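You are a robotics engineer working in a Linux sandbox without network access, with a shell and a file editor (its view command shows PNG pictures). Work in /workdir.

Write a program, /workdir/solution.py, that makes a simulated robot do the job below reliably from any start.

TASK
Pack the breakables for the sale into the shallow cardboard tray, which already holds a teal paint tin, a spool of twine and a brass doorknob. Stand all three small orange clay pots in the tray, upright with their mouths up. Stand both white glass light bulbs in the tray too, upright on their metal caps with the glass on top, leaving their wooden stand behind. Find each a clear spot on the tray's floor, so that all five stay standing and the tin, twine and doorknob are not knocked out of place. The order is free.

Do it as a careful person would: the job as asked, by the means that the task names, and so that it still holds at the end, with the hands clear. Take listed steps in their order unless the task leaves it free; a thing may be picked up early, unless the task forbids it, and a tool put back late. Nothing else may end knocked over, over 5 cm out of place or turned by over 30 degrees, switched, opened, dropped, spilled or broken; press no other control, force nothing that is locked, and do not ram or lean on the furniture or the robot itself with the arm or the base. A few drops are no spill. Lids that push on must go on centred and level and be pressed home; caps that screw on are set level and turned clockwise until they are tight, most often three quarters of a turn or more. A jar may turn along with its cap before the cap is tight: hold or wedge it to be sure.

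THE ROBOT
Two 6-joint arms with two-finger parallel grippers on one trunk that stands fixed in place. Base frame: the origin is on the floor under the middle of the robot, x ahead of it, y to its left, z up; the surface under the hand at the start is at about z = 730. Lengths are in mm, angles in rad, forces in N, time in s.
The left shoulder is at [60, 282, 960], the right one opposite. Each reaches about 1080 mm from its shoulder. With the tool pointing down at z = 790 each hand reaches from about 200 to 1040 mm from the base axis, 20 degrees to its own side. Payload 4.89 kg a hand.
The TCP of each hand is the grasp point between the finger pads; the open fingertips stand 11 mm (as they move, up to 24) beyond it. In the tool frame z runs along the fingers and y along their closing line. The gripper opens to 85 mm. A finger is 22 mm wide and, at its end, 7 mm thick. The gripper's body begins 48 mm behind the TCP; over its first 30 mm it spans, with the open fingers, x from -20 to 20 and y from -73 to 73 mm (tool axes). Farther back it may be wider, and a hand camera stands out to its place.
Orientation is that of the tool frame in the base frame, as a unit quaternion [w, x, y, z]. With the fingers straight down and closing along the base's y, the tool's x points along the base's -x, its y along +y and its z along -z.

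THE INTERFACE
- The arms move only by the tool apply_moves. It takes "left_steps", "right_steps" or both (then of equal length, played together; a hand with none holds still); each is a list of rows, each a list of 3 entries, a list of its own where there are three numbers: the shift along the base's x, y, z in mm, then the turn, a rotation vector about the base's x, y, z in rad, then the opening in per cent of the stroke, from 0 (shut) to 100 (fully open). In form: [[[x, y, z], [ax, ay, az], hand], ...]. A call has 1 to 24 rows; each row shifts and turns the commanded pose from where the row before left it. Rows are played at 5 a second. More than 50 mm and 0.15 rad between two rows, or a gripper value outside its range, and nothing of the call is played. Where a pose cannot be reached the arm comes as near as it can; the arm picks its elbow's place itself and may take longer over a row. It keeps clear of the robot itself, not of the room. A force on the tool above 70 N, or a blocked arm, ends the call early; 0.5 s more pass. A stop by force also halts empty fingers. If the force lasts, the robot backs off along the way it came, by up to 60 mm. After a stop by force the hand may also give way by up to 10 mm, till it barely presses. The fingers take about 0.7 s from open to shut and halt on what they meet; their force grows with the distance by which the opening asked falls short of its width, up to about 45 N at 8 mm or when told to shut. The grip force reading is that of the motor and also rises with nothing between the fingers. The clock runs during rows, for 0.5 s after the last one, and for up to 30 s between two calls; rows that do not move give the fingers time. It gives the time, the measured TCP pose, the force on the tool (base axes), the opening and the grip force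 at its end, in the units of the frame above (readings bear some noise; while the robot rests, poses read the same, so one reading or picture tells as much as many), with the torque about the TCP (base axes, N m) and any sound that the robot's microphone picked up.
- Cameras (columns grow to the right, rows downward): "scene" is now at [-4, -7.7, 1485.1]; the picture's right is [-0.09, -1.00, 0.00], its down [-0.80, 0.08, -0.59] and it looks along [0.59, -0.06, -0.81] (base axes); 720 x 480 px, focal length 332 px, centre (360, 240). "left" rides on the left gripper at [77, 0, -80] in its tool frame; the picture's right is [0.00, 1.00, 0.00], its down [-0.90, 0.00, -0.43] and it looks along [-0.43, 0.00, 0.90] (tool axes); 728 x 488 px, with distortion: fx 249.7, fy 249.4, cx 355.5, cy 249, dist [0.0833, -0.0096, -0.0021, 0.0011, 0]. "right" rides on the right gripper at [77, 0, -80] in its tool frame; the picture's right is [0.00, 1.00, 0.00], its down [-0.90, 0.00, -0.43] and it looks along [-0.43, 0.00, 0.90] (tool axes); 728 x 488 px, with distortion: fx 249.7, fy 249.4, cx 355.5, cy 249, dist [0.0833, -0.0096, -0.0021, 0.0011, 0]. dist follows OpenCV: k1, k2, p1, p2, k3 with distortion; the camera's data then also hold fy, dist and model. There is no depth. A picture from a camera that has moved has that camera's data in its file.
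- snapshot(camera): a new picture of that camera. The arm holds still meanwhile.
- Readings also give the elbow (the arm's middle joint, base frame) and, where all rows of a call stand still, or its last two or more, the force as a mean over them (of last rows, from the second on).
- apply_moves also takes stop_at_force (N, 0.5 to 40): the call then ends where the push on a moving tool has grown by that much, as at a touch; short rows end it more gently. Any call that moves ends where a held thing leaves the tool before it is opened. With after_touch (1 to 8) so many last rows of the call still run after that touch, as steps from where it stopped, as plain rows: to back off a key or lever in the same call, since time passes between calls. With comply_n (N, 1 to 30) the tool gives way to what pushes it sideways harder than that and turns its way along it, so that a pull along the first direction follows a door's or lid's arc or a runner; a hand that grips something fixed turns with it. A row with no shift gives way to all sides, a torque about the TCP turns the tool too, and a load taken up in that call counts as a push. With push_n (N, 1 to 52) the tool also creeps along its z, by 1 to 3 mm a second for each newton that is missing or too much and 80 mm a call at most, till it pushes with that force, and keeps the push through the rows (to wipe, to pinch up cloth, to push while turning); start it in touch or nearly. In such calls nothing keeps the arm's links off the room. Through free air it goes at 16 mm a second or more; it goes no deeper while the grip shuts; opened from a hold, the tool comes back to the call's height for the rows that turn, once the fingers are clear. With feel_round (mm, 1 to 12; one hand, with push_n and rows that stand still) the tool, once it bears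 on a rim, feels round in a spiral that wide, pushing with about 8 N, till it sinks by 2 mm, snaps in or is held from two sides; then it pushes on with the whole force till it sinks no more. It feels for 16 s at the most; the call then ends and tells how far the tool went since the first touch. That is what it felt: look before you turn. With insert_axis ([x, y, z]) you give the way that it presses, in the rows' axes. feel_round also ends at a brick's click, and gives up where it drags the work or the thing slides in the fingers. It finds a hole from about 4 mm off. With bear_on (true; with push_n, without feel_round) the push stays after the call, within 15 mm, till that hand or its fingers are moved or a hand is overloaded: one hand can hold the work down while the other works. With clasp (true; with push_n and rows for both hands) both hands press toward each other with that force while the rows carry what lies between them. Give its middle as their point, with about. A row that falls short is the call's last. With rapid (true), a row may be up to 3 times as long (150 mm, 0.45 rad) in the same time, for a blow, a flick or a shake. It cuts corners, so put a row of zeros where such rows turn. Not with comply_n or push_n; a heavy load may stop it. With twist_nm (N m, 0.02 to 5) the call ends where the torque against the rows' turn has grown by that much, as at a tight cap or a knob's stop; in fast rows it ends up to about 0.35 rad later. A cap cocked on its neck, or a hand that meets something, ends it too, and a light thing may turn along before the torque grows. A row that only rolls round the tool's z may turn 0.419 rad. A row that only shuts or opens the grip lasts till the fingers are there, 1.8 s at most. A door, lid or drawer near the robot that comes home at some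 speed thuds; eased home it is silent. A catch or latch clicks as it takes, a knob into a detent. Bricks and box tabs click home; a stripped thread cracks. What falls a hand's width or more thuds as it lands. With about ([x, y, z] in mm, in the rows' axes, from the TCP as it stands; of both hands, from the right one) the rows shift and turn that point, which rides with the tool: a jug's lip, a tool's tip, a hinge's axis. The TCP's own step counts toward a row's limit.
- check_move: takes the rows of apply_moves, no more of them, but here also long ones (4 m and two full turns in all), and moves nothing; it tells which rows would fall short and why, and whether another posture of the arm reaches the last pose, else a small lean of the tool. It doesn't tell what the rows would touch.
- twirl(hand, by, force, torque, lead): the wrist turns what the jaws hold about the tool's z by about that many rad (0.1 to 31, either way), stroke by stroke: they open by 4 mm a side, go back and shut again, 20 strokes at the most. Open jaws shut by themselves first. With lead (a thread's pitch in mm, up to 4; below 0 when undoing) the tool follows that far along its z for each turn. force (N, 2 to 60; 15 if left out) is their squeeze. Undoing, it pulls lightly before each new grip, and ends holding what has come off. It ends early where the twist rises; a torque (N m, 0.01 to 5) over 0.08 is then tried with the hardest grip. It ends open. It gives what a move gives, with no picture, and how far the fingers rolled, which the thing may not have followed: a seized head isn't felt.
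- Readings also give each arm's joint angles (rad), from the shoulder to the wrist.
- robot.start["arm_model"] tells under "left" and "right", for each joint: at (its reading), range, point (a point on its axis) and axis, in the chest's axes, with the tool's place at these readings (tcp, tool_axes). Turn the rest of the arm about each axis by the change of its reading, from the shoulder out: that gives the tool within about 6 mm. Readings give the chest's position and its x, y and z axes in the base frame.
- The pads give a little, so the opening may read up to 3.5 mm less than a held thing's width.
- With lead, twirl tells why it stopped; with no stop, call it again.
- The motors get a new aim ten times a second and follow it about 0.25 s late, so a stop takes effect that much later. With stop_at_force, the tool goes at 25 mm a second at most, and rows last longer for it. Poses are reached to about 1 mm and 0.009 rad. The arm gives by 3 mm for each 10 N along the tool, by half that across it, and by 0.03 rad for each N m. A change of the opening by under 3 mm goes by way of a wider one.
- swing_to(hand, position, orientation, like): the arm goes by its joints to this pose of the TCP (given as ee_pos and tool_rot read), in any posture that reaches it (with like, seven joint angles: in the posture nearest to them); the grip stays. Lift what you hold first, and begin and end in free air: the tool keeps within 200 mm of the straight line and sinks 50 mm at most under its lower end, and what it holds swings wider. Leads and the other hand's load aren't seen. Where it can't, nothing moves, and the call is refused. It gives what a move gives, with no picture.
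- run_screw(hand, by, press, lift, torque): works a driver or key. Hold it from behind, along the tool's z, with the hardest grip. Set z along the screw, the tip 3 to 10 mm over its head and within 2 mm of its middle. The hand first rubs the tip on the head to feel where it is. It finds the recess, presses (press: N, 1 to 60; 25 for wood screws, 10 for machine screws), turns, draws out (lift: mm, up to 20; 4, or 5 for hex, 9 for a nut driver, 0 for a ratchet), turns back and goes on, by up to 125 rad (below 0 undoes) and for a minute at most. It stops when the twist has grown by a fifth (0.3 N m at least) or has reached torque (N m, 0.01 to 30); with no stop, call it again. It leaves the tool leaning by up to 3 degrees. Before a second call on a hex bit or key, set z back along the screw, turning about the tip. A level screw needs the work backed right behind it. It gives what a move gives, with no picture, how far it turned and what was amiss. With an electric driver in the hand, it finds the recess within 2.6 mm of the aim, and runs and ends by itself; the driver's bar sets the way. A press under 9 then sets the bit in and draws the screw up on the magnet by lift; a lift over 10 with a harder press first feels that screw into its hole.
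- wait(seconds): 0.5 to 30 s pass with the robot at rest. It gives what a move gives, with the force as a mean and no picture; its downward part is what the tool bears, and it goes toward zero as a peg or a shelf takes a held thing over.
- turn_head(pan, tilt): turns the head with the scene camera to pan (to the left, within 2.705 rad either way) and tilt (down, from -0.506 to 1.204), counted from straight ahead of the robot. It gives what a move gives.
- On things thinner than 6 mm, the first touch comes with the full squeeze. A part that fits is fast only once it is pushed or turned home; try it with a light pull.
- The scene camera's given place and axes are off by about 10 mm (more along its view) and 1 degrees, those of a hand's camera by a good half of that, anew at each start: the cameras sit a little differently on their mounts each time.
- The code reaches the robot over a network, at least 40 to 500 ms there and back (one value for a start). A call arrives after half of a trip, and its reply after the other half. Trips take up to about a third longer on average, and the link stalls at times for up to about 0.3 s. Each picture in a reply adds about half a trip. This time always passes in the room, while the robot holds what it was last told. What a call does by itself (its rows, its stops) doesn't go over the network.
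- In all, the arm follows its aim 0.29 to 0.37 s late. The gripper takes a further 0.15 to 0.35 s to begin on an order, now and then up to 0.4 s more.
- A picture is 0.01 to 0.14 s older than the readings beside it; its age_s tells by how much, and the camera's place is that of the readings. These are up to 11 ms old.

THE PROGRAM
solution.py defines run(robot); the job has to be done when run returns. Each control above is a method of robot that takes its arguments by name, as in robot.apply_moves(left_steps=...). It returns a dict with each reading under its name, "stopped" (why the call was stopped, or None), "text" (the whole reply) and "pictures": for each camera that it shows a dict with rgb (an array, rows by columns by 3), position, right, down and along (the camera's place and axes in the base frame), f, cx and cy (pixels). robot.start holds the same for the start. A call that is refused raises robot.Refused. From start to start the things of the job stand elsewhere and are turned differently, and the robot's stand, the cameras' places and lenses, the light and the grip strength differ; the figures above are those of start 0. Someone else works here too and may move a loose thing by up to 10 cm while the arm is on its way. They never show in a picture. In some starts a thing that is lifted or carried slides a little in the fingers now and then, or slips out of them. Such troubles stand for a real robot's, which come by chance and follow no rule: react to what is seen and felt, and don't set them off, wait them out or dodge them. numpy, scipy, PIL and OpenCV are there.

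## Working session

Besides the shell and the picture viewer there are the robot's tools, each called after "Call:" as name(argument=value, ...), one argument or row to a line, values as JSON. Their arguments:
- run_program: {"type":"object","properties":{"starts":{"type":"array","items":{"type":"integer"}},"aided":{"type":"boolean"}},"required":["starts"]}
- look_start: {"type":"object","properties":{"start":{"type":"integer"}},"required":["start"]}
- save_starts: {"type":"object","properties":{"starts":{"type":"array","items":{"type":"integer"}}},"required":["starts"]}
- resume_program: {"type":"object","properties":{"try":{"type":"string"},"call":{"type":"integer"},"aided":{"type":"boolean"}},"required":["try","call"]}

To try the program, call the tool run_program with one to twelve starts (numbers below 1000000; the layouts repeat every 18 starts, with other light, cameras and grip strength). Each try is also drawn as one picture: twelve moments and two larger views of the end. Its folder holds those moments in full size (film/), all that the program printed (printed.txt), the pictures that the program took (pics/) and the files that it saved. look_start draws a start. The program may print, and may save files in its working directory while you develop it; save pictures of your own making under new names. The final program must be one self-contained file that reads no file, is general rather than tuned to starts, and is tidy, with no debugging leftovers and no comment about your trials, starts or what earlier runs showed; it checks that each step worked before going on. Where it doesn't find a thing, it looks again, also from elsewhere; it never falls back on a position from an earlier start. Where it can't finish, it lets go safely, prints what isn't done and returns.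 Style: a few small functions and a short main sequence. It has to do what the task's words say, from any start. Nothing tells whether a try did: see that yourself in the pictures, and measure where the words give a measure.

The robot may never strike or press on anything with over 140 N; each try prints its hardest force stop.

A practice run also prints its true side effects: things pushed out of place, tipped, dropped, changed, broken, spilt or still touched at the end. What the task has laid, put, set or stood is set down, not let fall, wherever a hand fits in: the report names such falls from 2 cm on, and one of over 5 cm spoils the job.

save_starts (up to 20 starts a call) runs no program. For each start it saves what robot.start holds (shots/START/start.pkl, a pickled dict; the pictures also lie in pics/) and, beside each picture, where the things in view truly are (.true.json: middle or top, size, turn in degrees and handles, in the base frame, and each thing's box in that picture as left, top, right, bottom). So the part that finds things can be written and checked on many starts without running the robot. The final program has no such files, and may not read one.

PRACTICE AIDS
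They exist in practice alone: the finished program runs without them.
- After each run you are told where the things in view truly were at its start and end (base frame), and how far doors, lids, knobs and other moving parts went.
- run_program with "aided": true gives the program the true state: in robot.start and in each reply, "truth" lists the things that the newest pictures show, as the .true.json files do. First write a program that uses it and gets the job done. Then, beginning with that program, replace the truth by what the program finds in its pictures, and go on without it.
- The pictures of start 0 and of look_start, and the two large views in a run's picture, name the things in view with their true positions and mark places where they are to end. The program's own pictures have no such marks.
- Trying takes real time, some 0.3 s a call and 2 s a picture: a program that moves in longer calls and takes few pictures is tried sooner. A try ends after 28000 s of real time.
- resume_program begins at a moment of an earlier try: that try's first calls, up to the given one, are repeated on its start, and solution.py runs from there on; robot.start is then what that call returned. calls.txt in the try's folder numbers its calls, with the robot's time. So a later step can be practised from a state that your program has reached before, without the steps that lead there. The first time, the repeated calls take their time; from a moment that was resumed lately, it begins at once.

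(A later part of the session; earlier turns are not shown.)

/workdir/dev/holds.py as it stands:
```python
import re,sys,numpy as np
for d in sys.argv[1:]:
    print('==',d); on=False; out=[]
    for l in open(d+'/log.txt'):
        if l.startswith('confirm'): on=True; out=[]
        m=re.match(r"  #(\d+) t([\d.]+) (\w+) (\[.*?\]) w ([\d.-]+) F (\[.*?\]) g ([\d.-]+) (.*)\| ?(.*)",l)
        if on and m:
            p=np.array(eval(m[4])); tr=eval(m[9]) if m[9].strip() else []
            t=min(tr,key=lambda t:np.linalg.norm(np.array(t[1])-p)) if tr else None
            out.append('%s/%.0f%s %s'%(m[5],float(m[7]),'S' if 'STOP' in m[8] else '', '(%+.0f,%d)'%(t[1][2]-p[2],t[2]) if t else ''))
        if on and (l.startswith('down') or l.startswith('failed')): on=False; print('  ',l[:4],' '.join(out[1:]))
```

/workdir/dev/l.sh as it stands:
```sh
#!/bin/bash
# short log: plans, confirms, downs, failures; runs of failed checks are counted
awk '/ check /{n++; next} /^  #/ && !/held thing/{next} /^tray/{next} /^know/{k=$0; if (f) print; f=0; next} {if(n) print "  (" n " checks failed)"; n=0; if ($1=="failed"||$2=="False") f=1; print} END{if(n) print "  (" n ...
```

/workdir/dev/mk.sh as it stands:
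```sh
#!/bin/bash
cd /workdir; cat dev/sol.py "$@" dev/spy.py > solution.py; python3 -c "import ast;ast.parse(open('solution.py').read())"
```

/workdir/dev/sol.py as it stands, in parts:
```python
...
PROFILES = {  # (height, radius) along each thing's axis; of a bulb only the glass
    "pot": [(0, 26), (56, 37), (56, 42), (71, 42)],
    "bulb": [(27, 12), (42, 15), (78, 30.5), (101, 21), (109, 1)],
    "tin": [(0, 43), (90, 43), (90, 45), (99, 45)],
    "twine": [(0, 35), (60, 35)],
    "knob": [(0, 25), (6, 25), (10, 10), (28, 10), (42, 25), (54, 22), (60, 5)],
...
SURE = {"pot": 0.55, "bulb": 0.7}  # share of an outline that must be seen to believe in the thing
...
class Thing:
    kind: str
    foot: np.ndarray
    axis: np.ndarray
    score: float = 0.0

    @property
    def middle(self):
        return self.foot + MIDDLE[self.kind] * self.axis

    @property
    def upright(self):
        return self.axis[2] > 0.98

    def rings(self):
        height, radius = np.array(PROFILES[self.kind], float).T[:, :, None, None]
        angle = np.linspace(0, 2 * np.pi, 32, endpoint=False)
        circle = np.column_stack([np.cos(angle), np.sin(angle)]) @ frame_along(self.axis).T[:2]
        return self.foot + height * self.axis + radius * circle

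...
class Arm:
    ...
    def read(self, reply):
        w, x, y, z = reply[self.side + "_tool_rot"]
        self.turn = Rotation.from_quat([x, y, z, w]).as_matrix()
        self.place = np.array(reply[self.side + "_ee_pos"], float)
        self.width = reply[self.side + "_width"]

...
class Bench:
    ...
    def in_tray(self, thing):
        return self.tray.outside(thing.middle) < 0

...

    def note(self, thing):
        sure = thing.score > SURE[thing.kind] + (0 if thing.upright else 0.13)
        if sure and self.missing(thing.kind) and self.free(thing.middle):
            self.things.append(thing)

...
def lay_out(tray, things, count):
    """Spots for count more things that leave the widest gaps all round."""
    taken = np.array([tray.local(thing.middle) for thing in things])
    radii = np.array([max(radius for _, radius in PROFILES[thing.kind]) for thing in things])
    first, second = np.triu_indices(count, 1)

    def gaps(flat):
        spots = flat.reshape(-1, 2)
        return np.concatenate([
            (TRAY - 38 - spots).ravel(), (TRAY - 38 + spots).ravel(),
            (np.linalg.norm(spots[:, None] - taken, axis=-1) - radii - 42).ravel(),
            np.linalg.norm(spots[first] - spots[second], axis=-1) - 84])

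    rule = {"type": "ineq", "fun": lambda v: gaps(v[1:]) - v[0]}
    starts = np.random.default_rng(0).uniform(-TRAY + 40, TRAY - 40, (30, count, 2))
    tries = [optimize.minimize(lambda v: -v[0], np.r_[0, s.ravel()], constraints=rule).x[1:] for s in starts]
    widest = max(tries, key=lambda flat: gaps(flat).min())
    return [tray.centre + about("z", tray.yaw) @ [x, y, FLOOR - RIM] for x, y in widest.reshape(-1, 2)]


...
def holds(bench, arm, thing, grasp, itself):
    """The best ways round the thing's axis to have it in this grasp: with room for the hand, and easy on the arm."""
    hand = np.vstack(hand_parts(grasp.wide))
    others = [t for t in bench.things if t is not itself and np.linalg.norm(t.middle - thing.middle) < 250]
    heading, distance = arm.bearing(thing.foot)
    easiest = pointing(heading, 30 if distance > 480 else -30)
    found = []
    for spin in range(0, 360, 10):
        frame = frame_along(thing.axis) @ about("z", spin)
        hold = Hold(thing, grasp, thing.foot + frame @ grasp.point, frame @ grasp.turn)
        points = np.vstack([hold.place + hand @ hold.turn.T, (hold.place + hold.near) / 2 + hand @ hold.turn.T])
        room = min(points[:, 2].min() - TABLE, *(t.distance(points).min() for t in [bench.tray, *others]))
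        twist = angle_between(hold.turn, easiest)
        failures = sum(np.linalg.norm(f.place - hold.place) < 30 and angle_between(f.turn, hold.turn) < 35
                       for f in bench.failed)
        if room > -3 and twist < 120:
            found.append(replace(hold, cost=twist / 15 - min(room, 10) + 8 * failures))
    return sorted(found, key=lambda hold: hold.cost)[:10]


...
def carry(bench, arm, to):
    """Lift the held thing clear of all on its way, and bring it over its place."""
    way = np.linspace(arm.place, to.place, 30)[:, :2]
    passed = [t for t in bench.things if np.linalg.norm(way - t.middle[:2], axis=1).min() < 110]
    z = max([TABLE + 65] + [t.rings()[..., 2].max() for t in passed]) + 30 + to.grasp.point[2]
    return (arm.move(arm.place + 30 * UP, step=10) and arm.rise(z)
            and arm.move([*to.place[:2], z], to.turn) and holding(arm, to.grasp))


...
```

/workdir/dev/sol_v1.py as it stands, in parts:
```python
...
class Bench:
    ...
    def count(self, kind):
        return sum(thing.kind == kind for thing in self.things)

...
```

View /workdir/v.png

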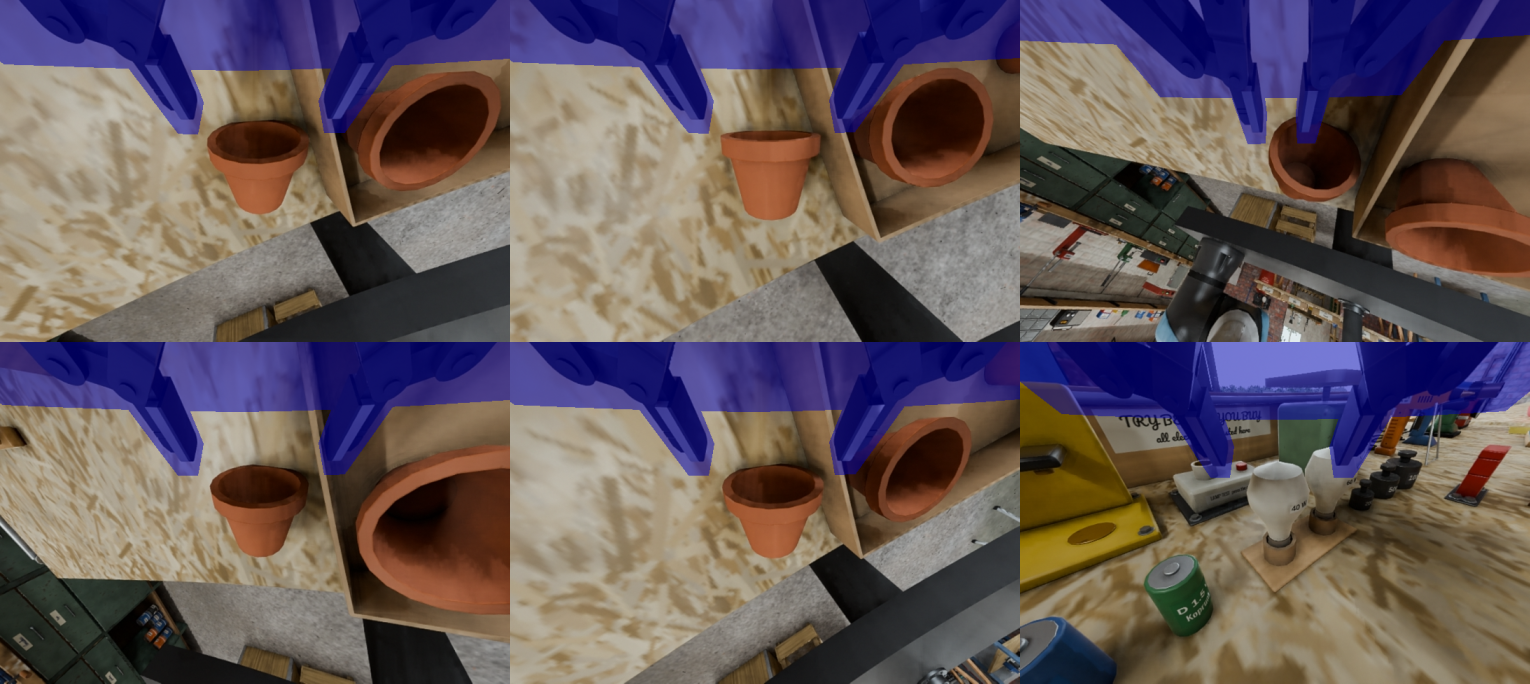

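```bash
cd /workdir; python3 - <<'E'
s=open('dev/sol.py').read()
def rep(a,b):
    global s
    assert s.count(a)==1,a
    s=s.replace(a,b)
rep("if room > -3 and twist < 120:","if room > 1 and twist < 120:")
rep('''    def rings(self):''','''    @property
    def radius(self):
        return max(radius for _, radius in PROFILES[self.kind])

    def rings(self):''')
rep("radii = np.array([max(radius for _, radius in PROFILES[thing.kind]) for thing in things])","radii = np.array([thing.radius for thing in things])")
rep('''    passed = [t for t in bench.things if np.linalg.norm(way - t.middle[:2], axis=1).min() < 110]
''','''    gap = lambda thing: np.linalg.norm(way - thing.middle[:2], axis=1).min() - thing.radius - to.thing.radius
    passed = [thing for thing in bench.things if gap(thing) < 12]
''')
rep('''        sure = thing.score > SURE[thing.kind] + (0 if thing.upright else 0.13)
''','''        sure = thing.score > SURE[thing.kind] + (0 if thing.upright or self.in_tray(thing) else 0.13)
''')
rep('''    def note(self, thing):
''','''    def note(self, thing):
        """Believe in a good fit; of something that lies among the table's clutter, only in a very good one."""
''')
open('dev/sol.py','w').write(s)
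E
dev/mk.sh
```

```text
(no output)
```

Call:
run_program(
  starts=[33,34,35,36,37,38],
  aided=true,
)

```text
start 33: the program ran to its end; ended at 307 s after 151 calls; force stops 0; side effects: none; picture: runs/016_start33/film.png
truly, at the start (base frame, mm): clay pot middle [428.0, -357.0, 765.0], turned -6.0 degrees; cob tray top [525.0, -50.0, 734.0], turned -90.0 degrees; clay pot middle [429.0, 245.0, 765.0], turned -133.0 degrees; clay pot middle [452.0, 482.0, 765.0], turned -137.0 degrees; light bulb middle [950.0, 70.0, 788.0], turned -90.0 degrees; light bulb middle [950.0, -10.0, 788.0], turned -90.0 degrees; enamel tin middle [593.0, -175.0, 783.0], turned 180.0 degrees; twine spool middle [450.0, -185.0, 764.0], turned 180.0 degrees; brass doorknob middle [517.0, -190.0, 764.0], turned 180.0 degrees; right screw middle [770.0, 275.0, 806.0], slid to 0.0 (shut 0.0, open 24.0); left screw middle [770.0, 385.0, 806.0], slid to 0.0 (shut 0.0, open 24.0); screw block middle [770.0, 330.0, 760.0], turned -90.0 degrees; chair leg middle [675.0, -390.0, 750.0], turned -90.0 degrees; chair rail middle [760.0, -391.0, 742.0], turned 176.0 degrees; torch battery middle [944.0, 300.0, 760.0], turned -84.0 degrees; dead battery box middle [810.0, 540.0, 767.0], turned -90.0 degrees
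truly, at the end (base frame, mm): clay pot middle [513.0, -108.0, 769.0], turned 83.0 degrees; cob tray top [525.0, -50.0, 734.0], turned -90.0 degrees; clay pot middle [491.0, 75.0, 769.0], turned -173.0 degrees; clay pot middle [466.0, -21.0, 769.0], turned 173.0 degrees; light bulb middle [588.0, 57.0, 784.0], turned -80.0 degrees; light bulb middle [587.0, -34.0, 784.0], turned -80.0 degrees; enamel tin middle [593.0, -175.0, 783.0], turned 180.0 degrees; twine spool middle [450.0, -185.0, 764.0], turned 180.0 degrees; brass doorknob middle [517.0, -190.0, 764.0], turned 180.0 degrees; chair leg middle [675.0, -390.0, 750.0], turned -90.0 degrees; sold stamp middle [690.0, 620.0, 769.0], turned -100.0 degrees; left screw middle [770.0, 385.0, 806.0], slid to 0.0 (shut 0.0, open 24.0); cash box key middle [724.0, 710.0, 838.0], turned 180.0 degrees; earth strap middle [720.0, -600.0, 737.0], turned -95.0 degrees; cash box lock middle [724.0, 710.0, 820.0], turned to 0.0 degrees (shut 0.0, open 90.0); chair rail middle [760.0, -391.0, 742.0], turned 176.0 degrees
truly, parts that move: right screw slides from 0 (shut) to 24 (open) mm: 0 at the start, 0 to 0 on the way, 0 at the end; left screw slides from 0 (shut) to 24 (open) mm: 0 at the start, 0 to 0 on the way, 0 at the end; spring scale pan slides from 0 (shut) to 24 (open) mm: 0.1 at the start, 0.1 to 0.1 on the way, 0.1 at the end; cash box lock turns from 0 (shut) to 90 (open) degrees: 0 at the start, 0 to 0 on the way, 0 at the end; cell tester probe slides from 0 (shut) to 22 (open) mm: -0 at the start, -0 to -0 on the way, -0 at the end; bulb tester test key slides from 0 (shut) to 4 (open) mm: -0 at the start, -0 to -0 on the way, -0 at the end
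Done: 3 of 3 pots seen standing in the tray.
Done: 2 of 2 bulbs seen standing in the tray.
cpu 13

start 34: the program ran to its end; ended at 316 s after 184 calls; force stops 0; side effects: none; picture: runs/016_start34/film.png
truly, at the start (base frame, mm): clay pot middle [456.0, -432.0, 765.0], turned -106.0 degrees; cob tray top [575.0, -50.0, 734.0], turned -90.0 degrees; clay pot middle [461.0, 240.0, 765.0], turned 144.0 degrees; clay pot middle [597.0, 496.0, 765.0], turned -81.0 degrees; light bulb middle [1000.0, 70.0, 788.0], turned -90.0 degrees; light bulb middle [1000.0, -10.0, 788.0], turned -90.0 degrees; enamel tin middle [643.0, -175.0, 783.0], turned 180.0 degrees; twine spool middle [500.0, -185.0, 764.0], turned 180.0 degrees; brass doorknob middle [567.0, -190.0, 764.0], turned 180.0 degrees; chair leg middle [725.0, -390.0, 750.0], turned -90.0 degrees; right screw middle [820.0, 275.0, 806.0], slid to 0.0 (shut 0.0, open 24.0); cob tray middle [575.0, -50.0, 757.0], turned -90.0 degrees; left screw middle [820.0, 385.0, 806.0], slid to 0.0 (shut 0.0, open 24.0); chair rail middle [810.0, -391.0, 742.0], turned 176.0 degrees; screw block middle [820.0, 330.0, 760.0], turned -90.0 degrees; sale ticket middle [750.0, 120.0, 731.0], turned -92.0 degrees
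truly, at the end (base frame, mm): clay pot middle [566.0, -113.0, 769.0], turned 4.0 degrees; cob tray top [575.0, -50.0, 734.0], turned -90.0 degrees; clay pot middle [539.0, 70.0, 769.0], turned 104.0 degrees; clay pot middle [517.0, -27.0, 769.0], turned -141.0 degrees; light bulb middle [638.0, 57.0, 784.0], turned -80.0 degrees; light bulb middle [634.0, -33.0, 784.0], turned 20.0 degrees; enamel tin middle [643.0, -175.0, 783.0], turned 180.0 degrees; twine spool middle [500.0, -185.0, 764.0], turned 180.0 degrees; brass doorknob middle [567.0, -190.0, 764.0], turned 180.0 degrees; chair leg middle [725.0, -390.0, 750.0], turned -90.0 degrees; sold stamp middle [740.0, 620.0, 769.0], turned -100.0 degrees; earth strap middle [770.0, -600.0, 737.0], turned -95.0 degrees; chair rail middle [810.0, -391.0, 742.0], turned 176.0 degrees
truly, parts that move: right screw slides from 0 (shut) to 24 (open) mm: 0 at the start, 0 to 0 on the way, 0 at the end; left screw slides from 0 (shut) to 24 (open) mm: 0 at the start, 0 to 0 on the way, 0 at the end; cash box lock turns from 0 (shut) to 90 (open) degrees: 0 at the start, 0 to 0 on the way, 0 at the end; cash box handle turns from 0 (shut) to 90 (open) degrees: -0 at the start, -0 to -0 on the way, -0 at the end; cash box lid turns from 0 (shut) to 108 (open) degrees: -0 at the start, -0 to -0 on the way, -0 at the end; cell tester probe slides from 0 (shut) to 22 (open) mm: -0 at the start, -0 to -0 on the way, -0 at the end; bulb tester test key slides from 0 (shut) to 4 (open) mm: -0 at the start, -0 to -0 on the way, -0 at the end; spring scale pan slides from 0 (shut) to 24 (open) mm: 0.1 at the start, 0.1 to 0.1 on the way, 0.1 at the end
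Done: 3 of 3 pots seen standing in the tray.
Done: 2 of 2 bulbs seen standing in the tray.
cpu 14

start 35: the program ran to its end; ended at 237 s after 151 calls; force stops 0; side effects: none; picture: runs/016_start35/film.png
truly, at the start (base frame, mm): clay pot middle [535.0, -263.0, 765.0], turned -85.0 degrees; cob tray top [525.0, 0.0, 734.0], turned -90.0 degrees; clay pot middle [399.0, 355.0, 765.0], turned 180.0 degrees; clay pot middle [688.0, 553.0, 765.0], turned 16.0 degrees; light bulb middle [950.0, 120.0, 788.0], turned -90.0 degrees; light bulb middle [950.0, 40.0, 788.0], turned -90.0 degrees; enamel tin middle [593.0, -125.0, 783.0], turned 180.0 degrees; twine spool middle [450.0, -135.0, 764.0], turned 180.0 degrees; brass doorknob middle [517.0, -140.0, 764.0], turned 180.0 degrees; right screw middle [770.0, 325.0, 806.0], slid to 0.0 (shut 0.0, open 24.0); left screw middle [770.0, 435.0, 806.0], slid to 0.0 (shut 0.0, open 24.0); long screwdriver middle [709.0, -11.0, 742.0], turned -85.0 degrees; screw block middle [770.0, 380.0, 760.0], turned -90.0 degrees; cob tray middle [525.0, 0.0, 757.0], turned -90.0 degrees; chair leg middle [675.0, -340.0, 750.0], turned -90.0 degrees; chair rail middle [760.0, -341.0, 742.0], turned 176.0 degrees
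truly, at the end (base frame, mm): clay pot middle [517.0, -63.0, 769.0], turned -76.0 degrees; cob tray top [525.0, 0.0, 734.0], turned -90.0 degrees; clay pot middle [486.0, 121.0, 769.0], turned 119.0 degrees; clay pot middle [467.0, 22.0, 769.0], turned -55.0 degrees; light bulb middle [585.0, 105.0, 784.0], turned -80.0 degrees; light bulb middle [585.0, 14.0, 784.0], turned -120.0 degrees; enamel tin middle [593.0, -125.0, 783.0], turned 180.0 degrees; twine spool middle [450.0, -135.0, 764.0], turned 180.0 degrees; brass doorknob middle [517.0, -141.0, 764.0], turned 180.0 degrees; left screw middle [770.0, 435.0, 806.0], slid to 0.0 (shut 0.0, open 24.0); chair leg middle [675.0, -340.0, 750.0], turned -90.0 degrees; earth strap middle [720.0, -550.0, 737.0], turned -95.0 degrees; sold stamp middle [690.0, 670.0, 769.0], turned -100.0 degrees; right screw middle [770.0, 325.0, 806.0], slid to 0.0 (shut 0.0, open 24.0); screw block middle [770.0, 380.0, 760.0], turned -90.0 degrees; chair rail middle [760.0, -341.0, 742.0], turned 176.0 degrees
truly, parts that move: right screw slides from 0 (shut) to 24 (open) mm: 0 at the start, 0 to 0 on the way, 0 at the end; left screw slides from 0 (shut) to 24 (open) mm: 0 at the start, 0 to 0 on the way, 0 at the end; spring scale pan slides from 0 (shut) to 24 (open) mm: 0.1 at the start, 0.1 to 0.1 on the way, 0.1 at the end; cash box lock turns from 0 (shut) to 90 (open) degrees: 0 at the start, 0 to 0 on the way, 0 at the end; driver trigger slides from 0 (shut) to 4 (open) mm: -0 at the start, -0 to -0 on the way, -0 at the end; cell tester probe slides from 0 (shut) to 22 (open) mm: -0 at the start, -0 to -0 on the way, -0 at the end; bulb tester test key slides from 0 (shut) to 4 (open) mm: -0 at the start, -0 to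 -0 on the way, -0 at the end
Done: 3 of 3 pots seen standing in the tray.
Done: 2 of 2 bulbs seen standing in the tray.
cpu 12

start 36: the program ran to its end; ended at 244 s after 150 calls; force stops 0; side effects: none; picture: runs/016_start36/film.png
truly, at the start (base frame, mm): clay pot middle [402.0, -361.0, 765.0], turned -80.0 degrees; cob tray top [475.0, -50.0, 734.0], turned -90.0 degrees; clay pot middle [359.0, 392.0, 765.0], turned -117.0 degrees; clay pot middle [538.0, 389.0, 765.0], turned 6.0 degrees; light bulb middle [900.0, 70.0, 788.0], turned -90.0 degrees; light bulb middle [900.0, -10.0, 788.0], turned -90.0 degrees; enamel tin middle [543.0, -175.0, 783.0], turned 180.0 degrees; twine spool middle [400.0, -185.0, 764.0], turned 180.0 degrees; brass doorknob middle [467.0, -190.0, 764.0], turned 180.0 degrees; cob tray middle [475.0, -50.0, 757.0], turned -90.0 degrees; long screwdriver middle [659.0, -61.0, 742.0], turned -85.0 degrees; right screw middle [720.0, 275.0, 806.0], slid to 0.0 (shut 0.0, open 24.0); left screw middle [720.0, 385.0, 806.0], slid to 0.0 (shut 0.0, open 24.0); chair leg middle [625.0, -390.0, 750.0], turned -90.0 degrees; screw block middle [720.0, 330.0, 760.0], turned -90.0 degrees; sale ticket middle [650.0, 120.0, 731.0], turned -92.0 degrees
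truly, at the end (base frame, mm): clay pot middle [464.0, -113.0, 769.0], turned 11.0 degrees; cob tray top [475.0, -50.0, 734.0], turned -90.0 degrees; clay pot middle [415.0, -27.0, 769.0], turned -156.0 degrees; clay pot middle [439.0, 70.0, 769.0], turned -53.0 degrees; light bulb middle [536.0, 53.0, 784.0], turned -80.0 degrees; light bulb middle [534.0, -37.0, 784.0], turned -60.0 degrees; enamel tin middle [543.0, -175.0, 783.0], turned 180.0 degrees; twine spool middle [400.0, -185.0, 764.0], turned 180.0 degrees; brass doorknob middle [467.0, -190.0, 764.0], turned 180.0 degrees; chair leg middle [625.0, -390.0, 750.0], turned -90.0 degrees; left screw middle [720.0, 385.0, 806.0], slid to 0.0 (shut 0.0, open 24.0); sold stamp middle [640.0, 620.0, 769.0], turned -100.0 degrees; cash box key middle [674.0, 710.0, 838.0], turned 180.0 degrees; cash box lock middle [674.0, 710.0, 820.0], turned to 0.0 degrees (shut 0.0, open 90.0); earth strap middle [670.0, -600.0, 737.0], turned -95.0 degrees; chair rail middle [710.0, -391.0, 742.0], turned 176.0 degrees
truly, parts that move: right screw slides from 0 (shut) to 24 (open) mm: 0 at the start, 0 to 0 on the way, 0 at the end; left screw slides from 0 (shut) to 24 (open) mm: 0 at the start, 0 to 0 on the way, 0 at the end; cash box lock turns from 0 (shut) to 90 (open) degrees: 0 at the start, 0 to 0 on the way, 0 at the end; spring scale pan slides from 0 (shut) to 24 (open) mm: 0.1 at the start, 0.1 to 0.1 on the way, 0.1 at the end; cell tester probe slides from 0 (shut) to 22 (open) mm: -0 at the start, -0 to -0 on the way, -0 at the end; bulb tester test key slides from 0 (shut) to 4 (open) mm: -0 at the start, -0 to -0 on the way, -0 at the end
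Done: 3 of 3 pots seen standing in the tray.
Done: 2 of 2 bulbs seen standing in the tray.
cpu 12

start 37: the program ran to its end; ended at 297 s after 153 calls; force stops 0; side effects: none; picture: runs/016_start37/film.png
truly, at the start (base frame, mm): clay pot middle [477.0, -471.0, 765.0], turned 106.0 degrees; cob tray top [475.0, -100.0, 734.0], turned -90.0 degrees; clay pot middle [353.0, 204.0, 765.0], turned -102.0 degrees; clay pot middle [563.0, 187.0, 765.0], turned 176.0 degrees; light bulb middle [900.0, 20.0, 788.0], turned -90.0 degrees; light bulb middle [900.0, -60.0, 788.0], turned -90.0 degrees; enamel tin middle [543.0, -225.0, 783.0], turned 180.0 degrees; twine spool middle [400.0, -235.0, 764.0], turned 180.0 degrees; brass doorknob middle [467.0, -240.0, 764.0], turned 180.0 degrees; right screw middle [720.0, 225.0, 806.0], slid to 0.0 (shut 0.0, open 24.0); chair leg middle [625.0, -440.0, 750.0], turned -90.0 degrees; sale ticket middle [650.0, 70.0, 731.0], turned -92.0 degrees; long screwdriver middle [659.0, -111.0, 742.0], turned -85.0 degrees; chair rail middle [710.0, -441.0, 742.0], turned 176.0 degrees; screw block middle [720.0, 280.0, 760.0], turned -90.0 degrees; cob tray middle [475.0, -100.0, 757.0], turned -90.0 degrees
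truly, at the end (base frame, mm): clay pot middle [466.0, -163.0, 769.0], turned -155.0 degrees; cob tray top [475.0, -100.0, 734.0], turned -90.0 degrees; clay pot middle [413.0, -76.0, 769.0], turned -111.0 degrees; clay pot middle [439.0, 18.0, 769.0], turned 146.0 degrees; light bulb middle [537.0, 2.0, 784.0], turned -90.0 degrees; light bulb middle [536.0, -84.0, 784.0], turned -70.0 degrees; enamel tin middle [543.0, -225.0, 783.0], turned 180.0 degrees; twine spool middle [400.0, -235.0, 764.0], turned 180.0 degrees; brass doorknob middle [467.0, -240.0, 764.0], turned 180.0 degrees; chair leg middle [625.0, -440.0, 750.0], turned -90.0 degrees; cash box key middle [674.0, 660.0, 838.0], turned 180.0 degrees; sold stamp middle [640.0, 570.0, 769.0], turned -100.0 degrees; cash box lock middle [674.0, 660.0, 820.0], turned to 0.0 degrees (shut 0.0, open 90.0); left screw middle [720.0, 335.0, 806.0], slid to 0.0 (shut 0.0, open 24.0); chair rail middle [710.0, -441.0, 742.0], turned 176.0 degrees; dead battery box middle [760.0, 490.0, 767.0], turned -90.0 degrees
truly, parts that move: right screw slides from 0 (shut) to 24 (open) mm: 0 at the start, 0 to 0 on the way, 0 at the end; left screw slides from 0 (shut) to 24 (open) mm: 0 at the start, 0 to 0 on the way, 0 at the end; cash box lock turns from 0 (shut) to 90 (open) degrees: 0 at the start, 0 to 0 on the way, 0 at the end; spring scale pan slides from 0 (shut) to 24 (open) mm: 0.1 at the start, 0.1 to 0.1 on the way, 0.1 at the end; cell tester probe slides from 0 (shut) to 22 (open) mm: -0 at the start, -0 to -0 on the way, -0 at the end; bulb tester test key slides from 0 (shut) to 4 (open) mm: -0 at the start, -0 to -0 on the way, -0 at the end
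Done: 3 of 3 pots seen standing in the tray.
Done: 2 of 2 bulbs seen standing in the tray.
cpu 12

start 38: the program ran to its end; ended at 275 s after 153 calls; force stops 0; side effects: none; picture: runs/016_start38/film.png
truly, at the start (base frame, mm): clay pot middle [533.0, -557.0, 765.0], turned -71.0 degrees; cob tray top [475.0, -100.0, 734.0], turned -90.0 degrees; clay pot middle [453.0, 244.0, 765.0], turned -27.0 degrees; clay pot middle [424.0, 424.0, 765.0], turned 145.0 degrees; light bulb middle [900.0, 20.0, 788.0], turned -90.0 degrees; light bulb middle [900.0, -60.0, 788.0], turned -90.0 degrees; enamel tin middle [543.0, -225.0, 783.0], turned 180.0 degrees; twine spool middle [400.0, -235.0, 764.0], turned 180.0 degrees; brass doorknob middle [467.0, -240.0, 764.0], turned 180.0 degrees; chair rail middle [710.0, -441.0, 742.0], turned 176.0 degrees; chair leg middle [625.0, -440.0, 750.0], turned -90.0 degrees; right screw middle [720.0, 225.0, 806.0], slid to 0.0 (shut 0.0, open 24.0); left screw middle [720.0, 335.0, 806.0], slid to 0.0 (shut 0.0, open 24.0); iron weight middle [900.0, -300.0, 764.0], turned -90.0 degrees; iron weight middle [900.0, -230.0, 759.0], turned -90.0 degrees; screw block middle [720.0, 280.0, 760.0], turned -90.0 degrees
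truly, at the end (base frame, mm): clay pot middle [469.0, -159.0, 769.0], turned -82.0 degrees; cob tray top [475.0, -100.0, 734.0], turned -90.0 degrees; clay pot middle [439.0, 22.0, 769.0], turned -68.0 degrees; clay pot middle [417.0, -77.0, 769.0], turned 96.0 degrees; light bulb middle [538.0, 12.0, 784.0], turned -90.0 degrees; light bulb middle [537.0, -80.0, 784.0], turned -80.0 degrees; enamel tin middle [543.0, -225.0, 783.0], turned 180.0 degrees; twine spool middle [400.0, -235.0, 764.0], turned 180.0 degrees; brass doorknob middle [467.0, -240.0, 764.0], turned 180.0 degrees; chair leg middle [625.0, -440.0, 750.0], turned -90.0 degrees; cash box key middle [674.0, 660.0, 838.0], turned 180.0 degrees; sold stamp middle [640.0, 570.0, 769.0], turned -100.0 degrees; cash box lock middle [674.0, 660.0, 820.0], turned to 0.0 degrees (shut 0.0, open 90.0); left screw middle [720.0, 335.0, 806.0], slid to 0.0 (shut 0.0, open 24.0); chair rail middle [710.0, -441.0, 742.0], turned 176.0 degrees; earth strap middle [670.0, -650.0, 737.0], turned -95.0 degrees
truly, parts that move: right screw slides from 0 (shut) to 24 (open) mm: 0 at the start, 0 to 0 on the way, 0 at the end; left screw slides from 0 (shut) to 24 (open) mm: 0 at the start, 0 to 0 on the way, 0 at the end; cash box lock turns from 0 (shut) to 90 (open) degrees: 0 at the start, 0 to 0 on the way, 0 at the end; spring scale pan slides from 0 (shut) to 24 (open) mm: 0.1 at the start, 0.1 to 0.1 on the way, 0.1 at the end; cell tester probe slides from 0 (shut) to 22 (open) mm: -0 at the start, -0 to -0 on the way, -0 at the end; bulb tester test key slides from 0 (shut) to 4 (open) mm: -0 at the start, -0 to -0 on the way, -0 at the end
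Done: 3 of 3 pots seen standing in the tray.
Done: 2 of 2 bulbs seen standing in the tray.
cpu 13
```

```bash
cd /workdir; for s in 33 34 35 36 37 38; do echo == $s; dev/l.sh runs/016_start$s 150 | grep -v '^know' | awk '/^plan/{sub(/\(0, 0, ..\) gc /,""); printf "%s", $0; next} /^confirm/{printf " | %s", $0; next} /^down/{print " | " $0; next} {print}' | sed 's/zyx//g; s/confirm//; s/  */ /g; s/^plan //' | grep -v 'checks failed' | cut -c1-175 | grep 'bulb\|c-[0-3]\.\|c[0-9]\|fail'; done; python3 dev/holds.py runs/016_* | grep -o '([-+0-9]*,[0-9]*)' | tr -d '()' | awk -F, '{t[$2]++} END{for(k in t) printf "tilt %s:%d ", k, t[k]; print ""}'
```

```text
== 33
left pot 0.0 [452 481 788] [10 30 -0] c-9.7 -> [466 -20 792] [-40 30 -0] c-3.0 | 0.96 [1 0.5 0 ] | down True [ 1.69 -1.22 1.1 ] 77.2
left bulb 0 [948 69 811] [-40 -32 0] c-8.6 -> [587 57 807] [-30 -32 -0] c-9.8 | 0.78 [1.5 0.5 0 ] | down True [ 1.56 0.57 -0.4 ] 59.1
right bulb 0 [948 -10 811] [ 20 -32 -0] c-9.8 -> [584 -35 807] [ 30 -32 0] c-9.7 | 0.77 [0 0.5 0 ] | down True [-0.34 1.3 0.8 ] 59.1
== 34
right pot 0.0 [ 456 -431 788] [-10 30 0] c-9.8 -> [ 566 -110 792] [90 30 -0] c-4.4 | 0.01 [ 2 -13 0]failed pick [ 487.5 -437.8 839.7] 85.2
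left bulb 0 [1002 70 811] [-40 -32 0] c-8.5 -> [637 56 807] [-30 -32 -0] c-9.9 | 0.68 [-1.5 0 0 ] | down True [1.17 0.48 0.4 ] 59.2
right bulb 8 [1006 -10 811] [ 20 -42 -0] c-9.2 -> [633 -35 807] [130 -42 0] c-3.4 | 0.71 [-7.5 -1 0 ] | down True [ 1.9 0.33 -1 ] 59.3
== 35
left bulb 0 [947 118 811] [-40 -32 0] c-8.4 -> [586 109 807] [-30 -32 -0] c-9.8 | 0.83 [3 2.5 0 ] | down True [ 0.59 -2.23 -0.7 ] 59.1
left bulb 0 [948 37 811] [-20 -32 0] c-9.8 -> [584 14 807] [-50 -32 0] c-9.0 | 0.92 [1 3.5 0 ] | down True [ 0.27 0.03 -0.6 ] 59.1
== 36
left pot 0.0 [360 392 788] [ 0 30 0] c-9.9 -> [414 -27 792] [-40 30 -0] c-3.1 | 0.96 [-0.5 0.5 0 ] | down True [ 0.74 -0.97 -0.3 ] 74.7
left bulb 0 [900 68 811] [-40 -32 0] c-8.7 -> [537 53 807] [-30 -32 -0] c-9.7 | 0.82 [0.5 2.5 0 ] | down True [-0.35 0.58 0.4 ] 59.1
right bulb 0 [902 -10 811] [ 20 -32 -0] c-9.7 -> [534 -38 807] [ 50 -32 0] c-9.0 | 0.80 [ 0 -0.5 0 ] | down True [ 0.37 1.33 -1 ] 58.9
== 37
left pot 0.0 [353 204 788] [-30 30 0] c-9.9 -> [414 -78 792] [-40 30 -0] c-2.7 | 0.96 [ 1 -0.5 0 ] | down True [-0.98 1.33 0.4 ] 74.8
left bulb 0 [900 18 811] [-40 -32 0] c-8.9 -> [536 4 807] [-40 -32 0] c-9.8 | 0.85 [-0.5 2.5 0 ] | down True [ 0.94 -1.91 0.4 ] 59.2
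right bulb 0 [902 -63 811] [ 20 -32 -0] c-9.9 -> [534 -88 807] [ 40 -32 0] c-9.2 | 0.73 [-3.5 0 0 ] | down True [1.45 0.97 0.2 ] 59.1
== 38
left pot 0.0 [425 424 788] [10 30 -0] c-9.8 -> [418 -75 792] [-40 30 -0] c-3.0 | 0.96 [0 0 0] | down True [ 0.56 -2.78 0.8 ] 79.5
left bulb 0 [899 20 811] [-40 -32 0] c-8.9 -> [539 10 807] [-40 -32 0] c-9.8 | 0.75 [ 2.5 -1.5 0 ] | down True [-0.2 1.11 0.7 ] 59.1
right bulb 0 [900 -60 811] [ 20 -32 -0] c-9.9 -> [535 -81 807] [ 30 -32 0] c-9.8 | 0.79 [-3 -1 0] | down True [-1.14 1.14 0.3 ] 59.2
tilt 0:154 tilt 1:36 tilt 2:7 
```

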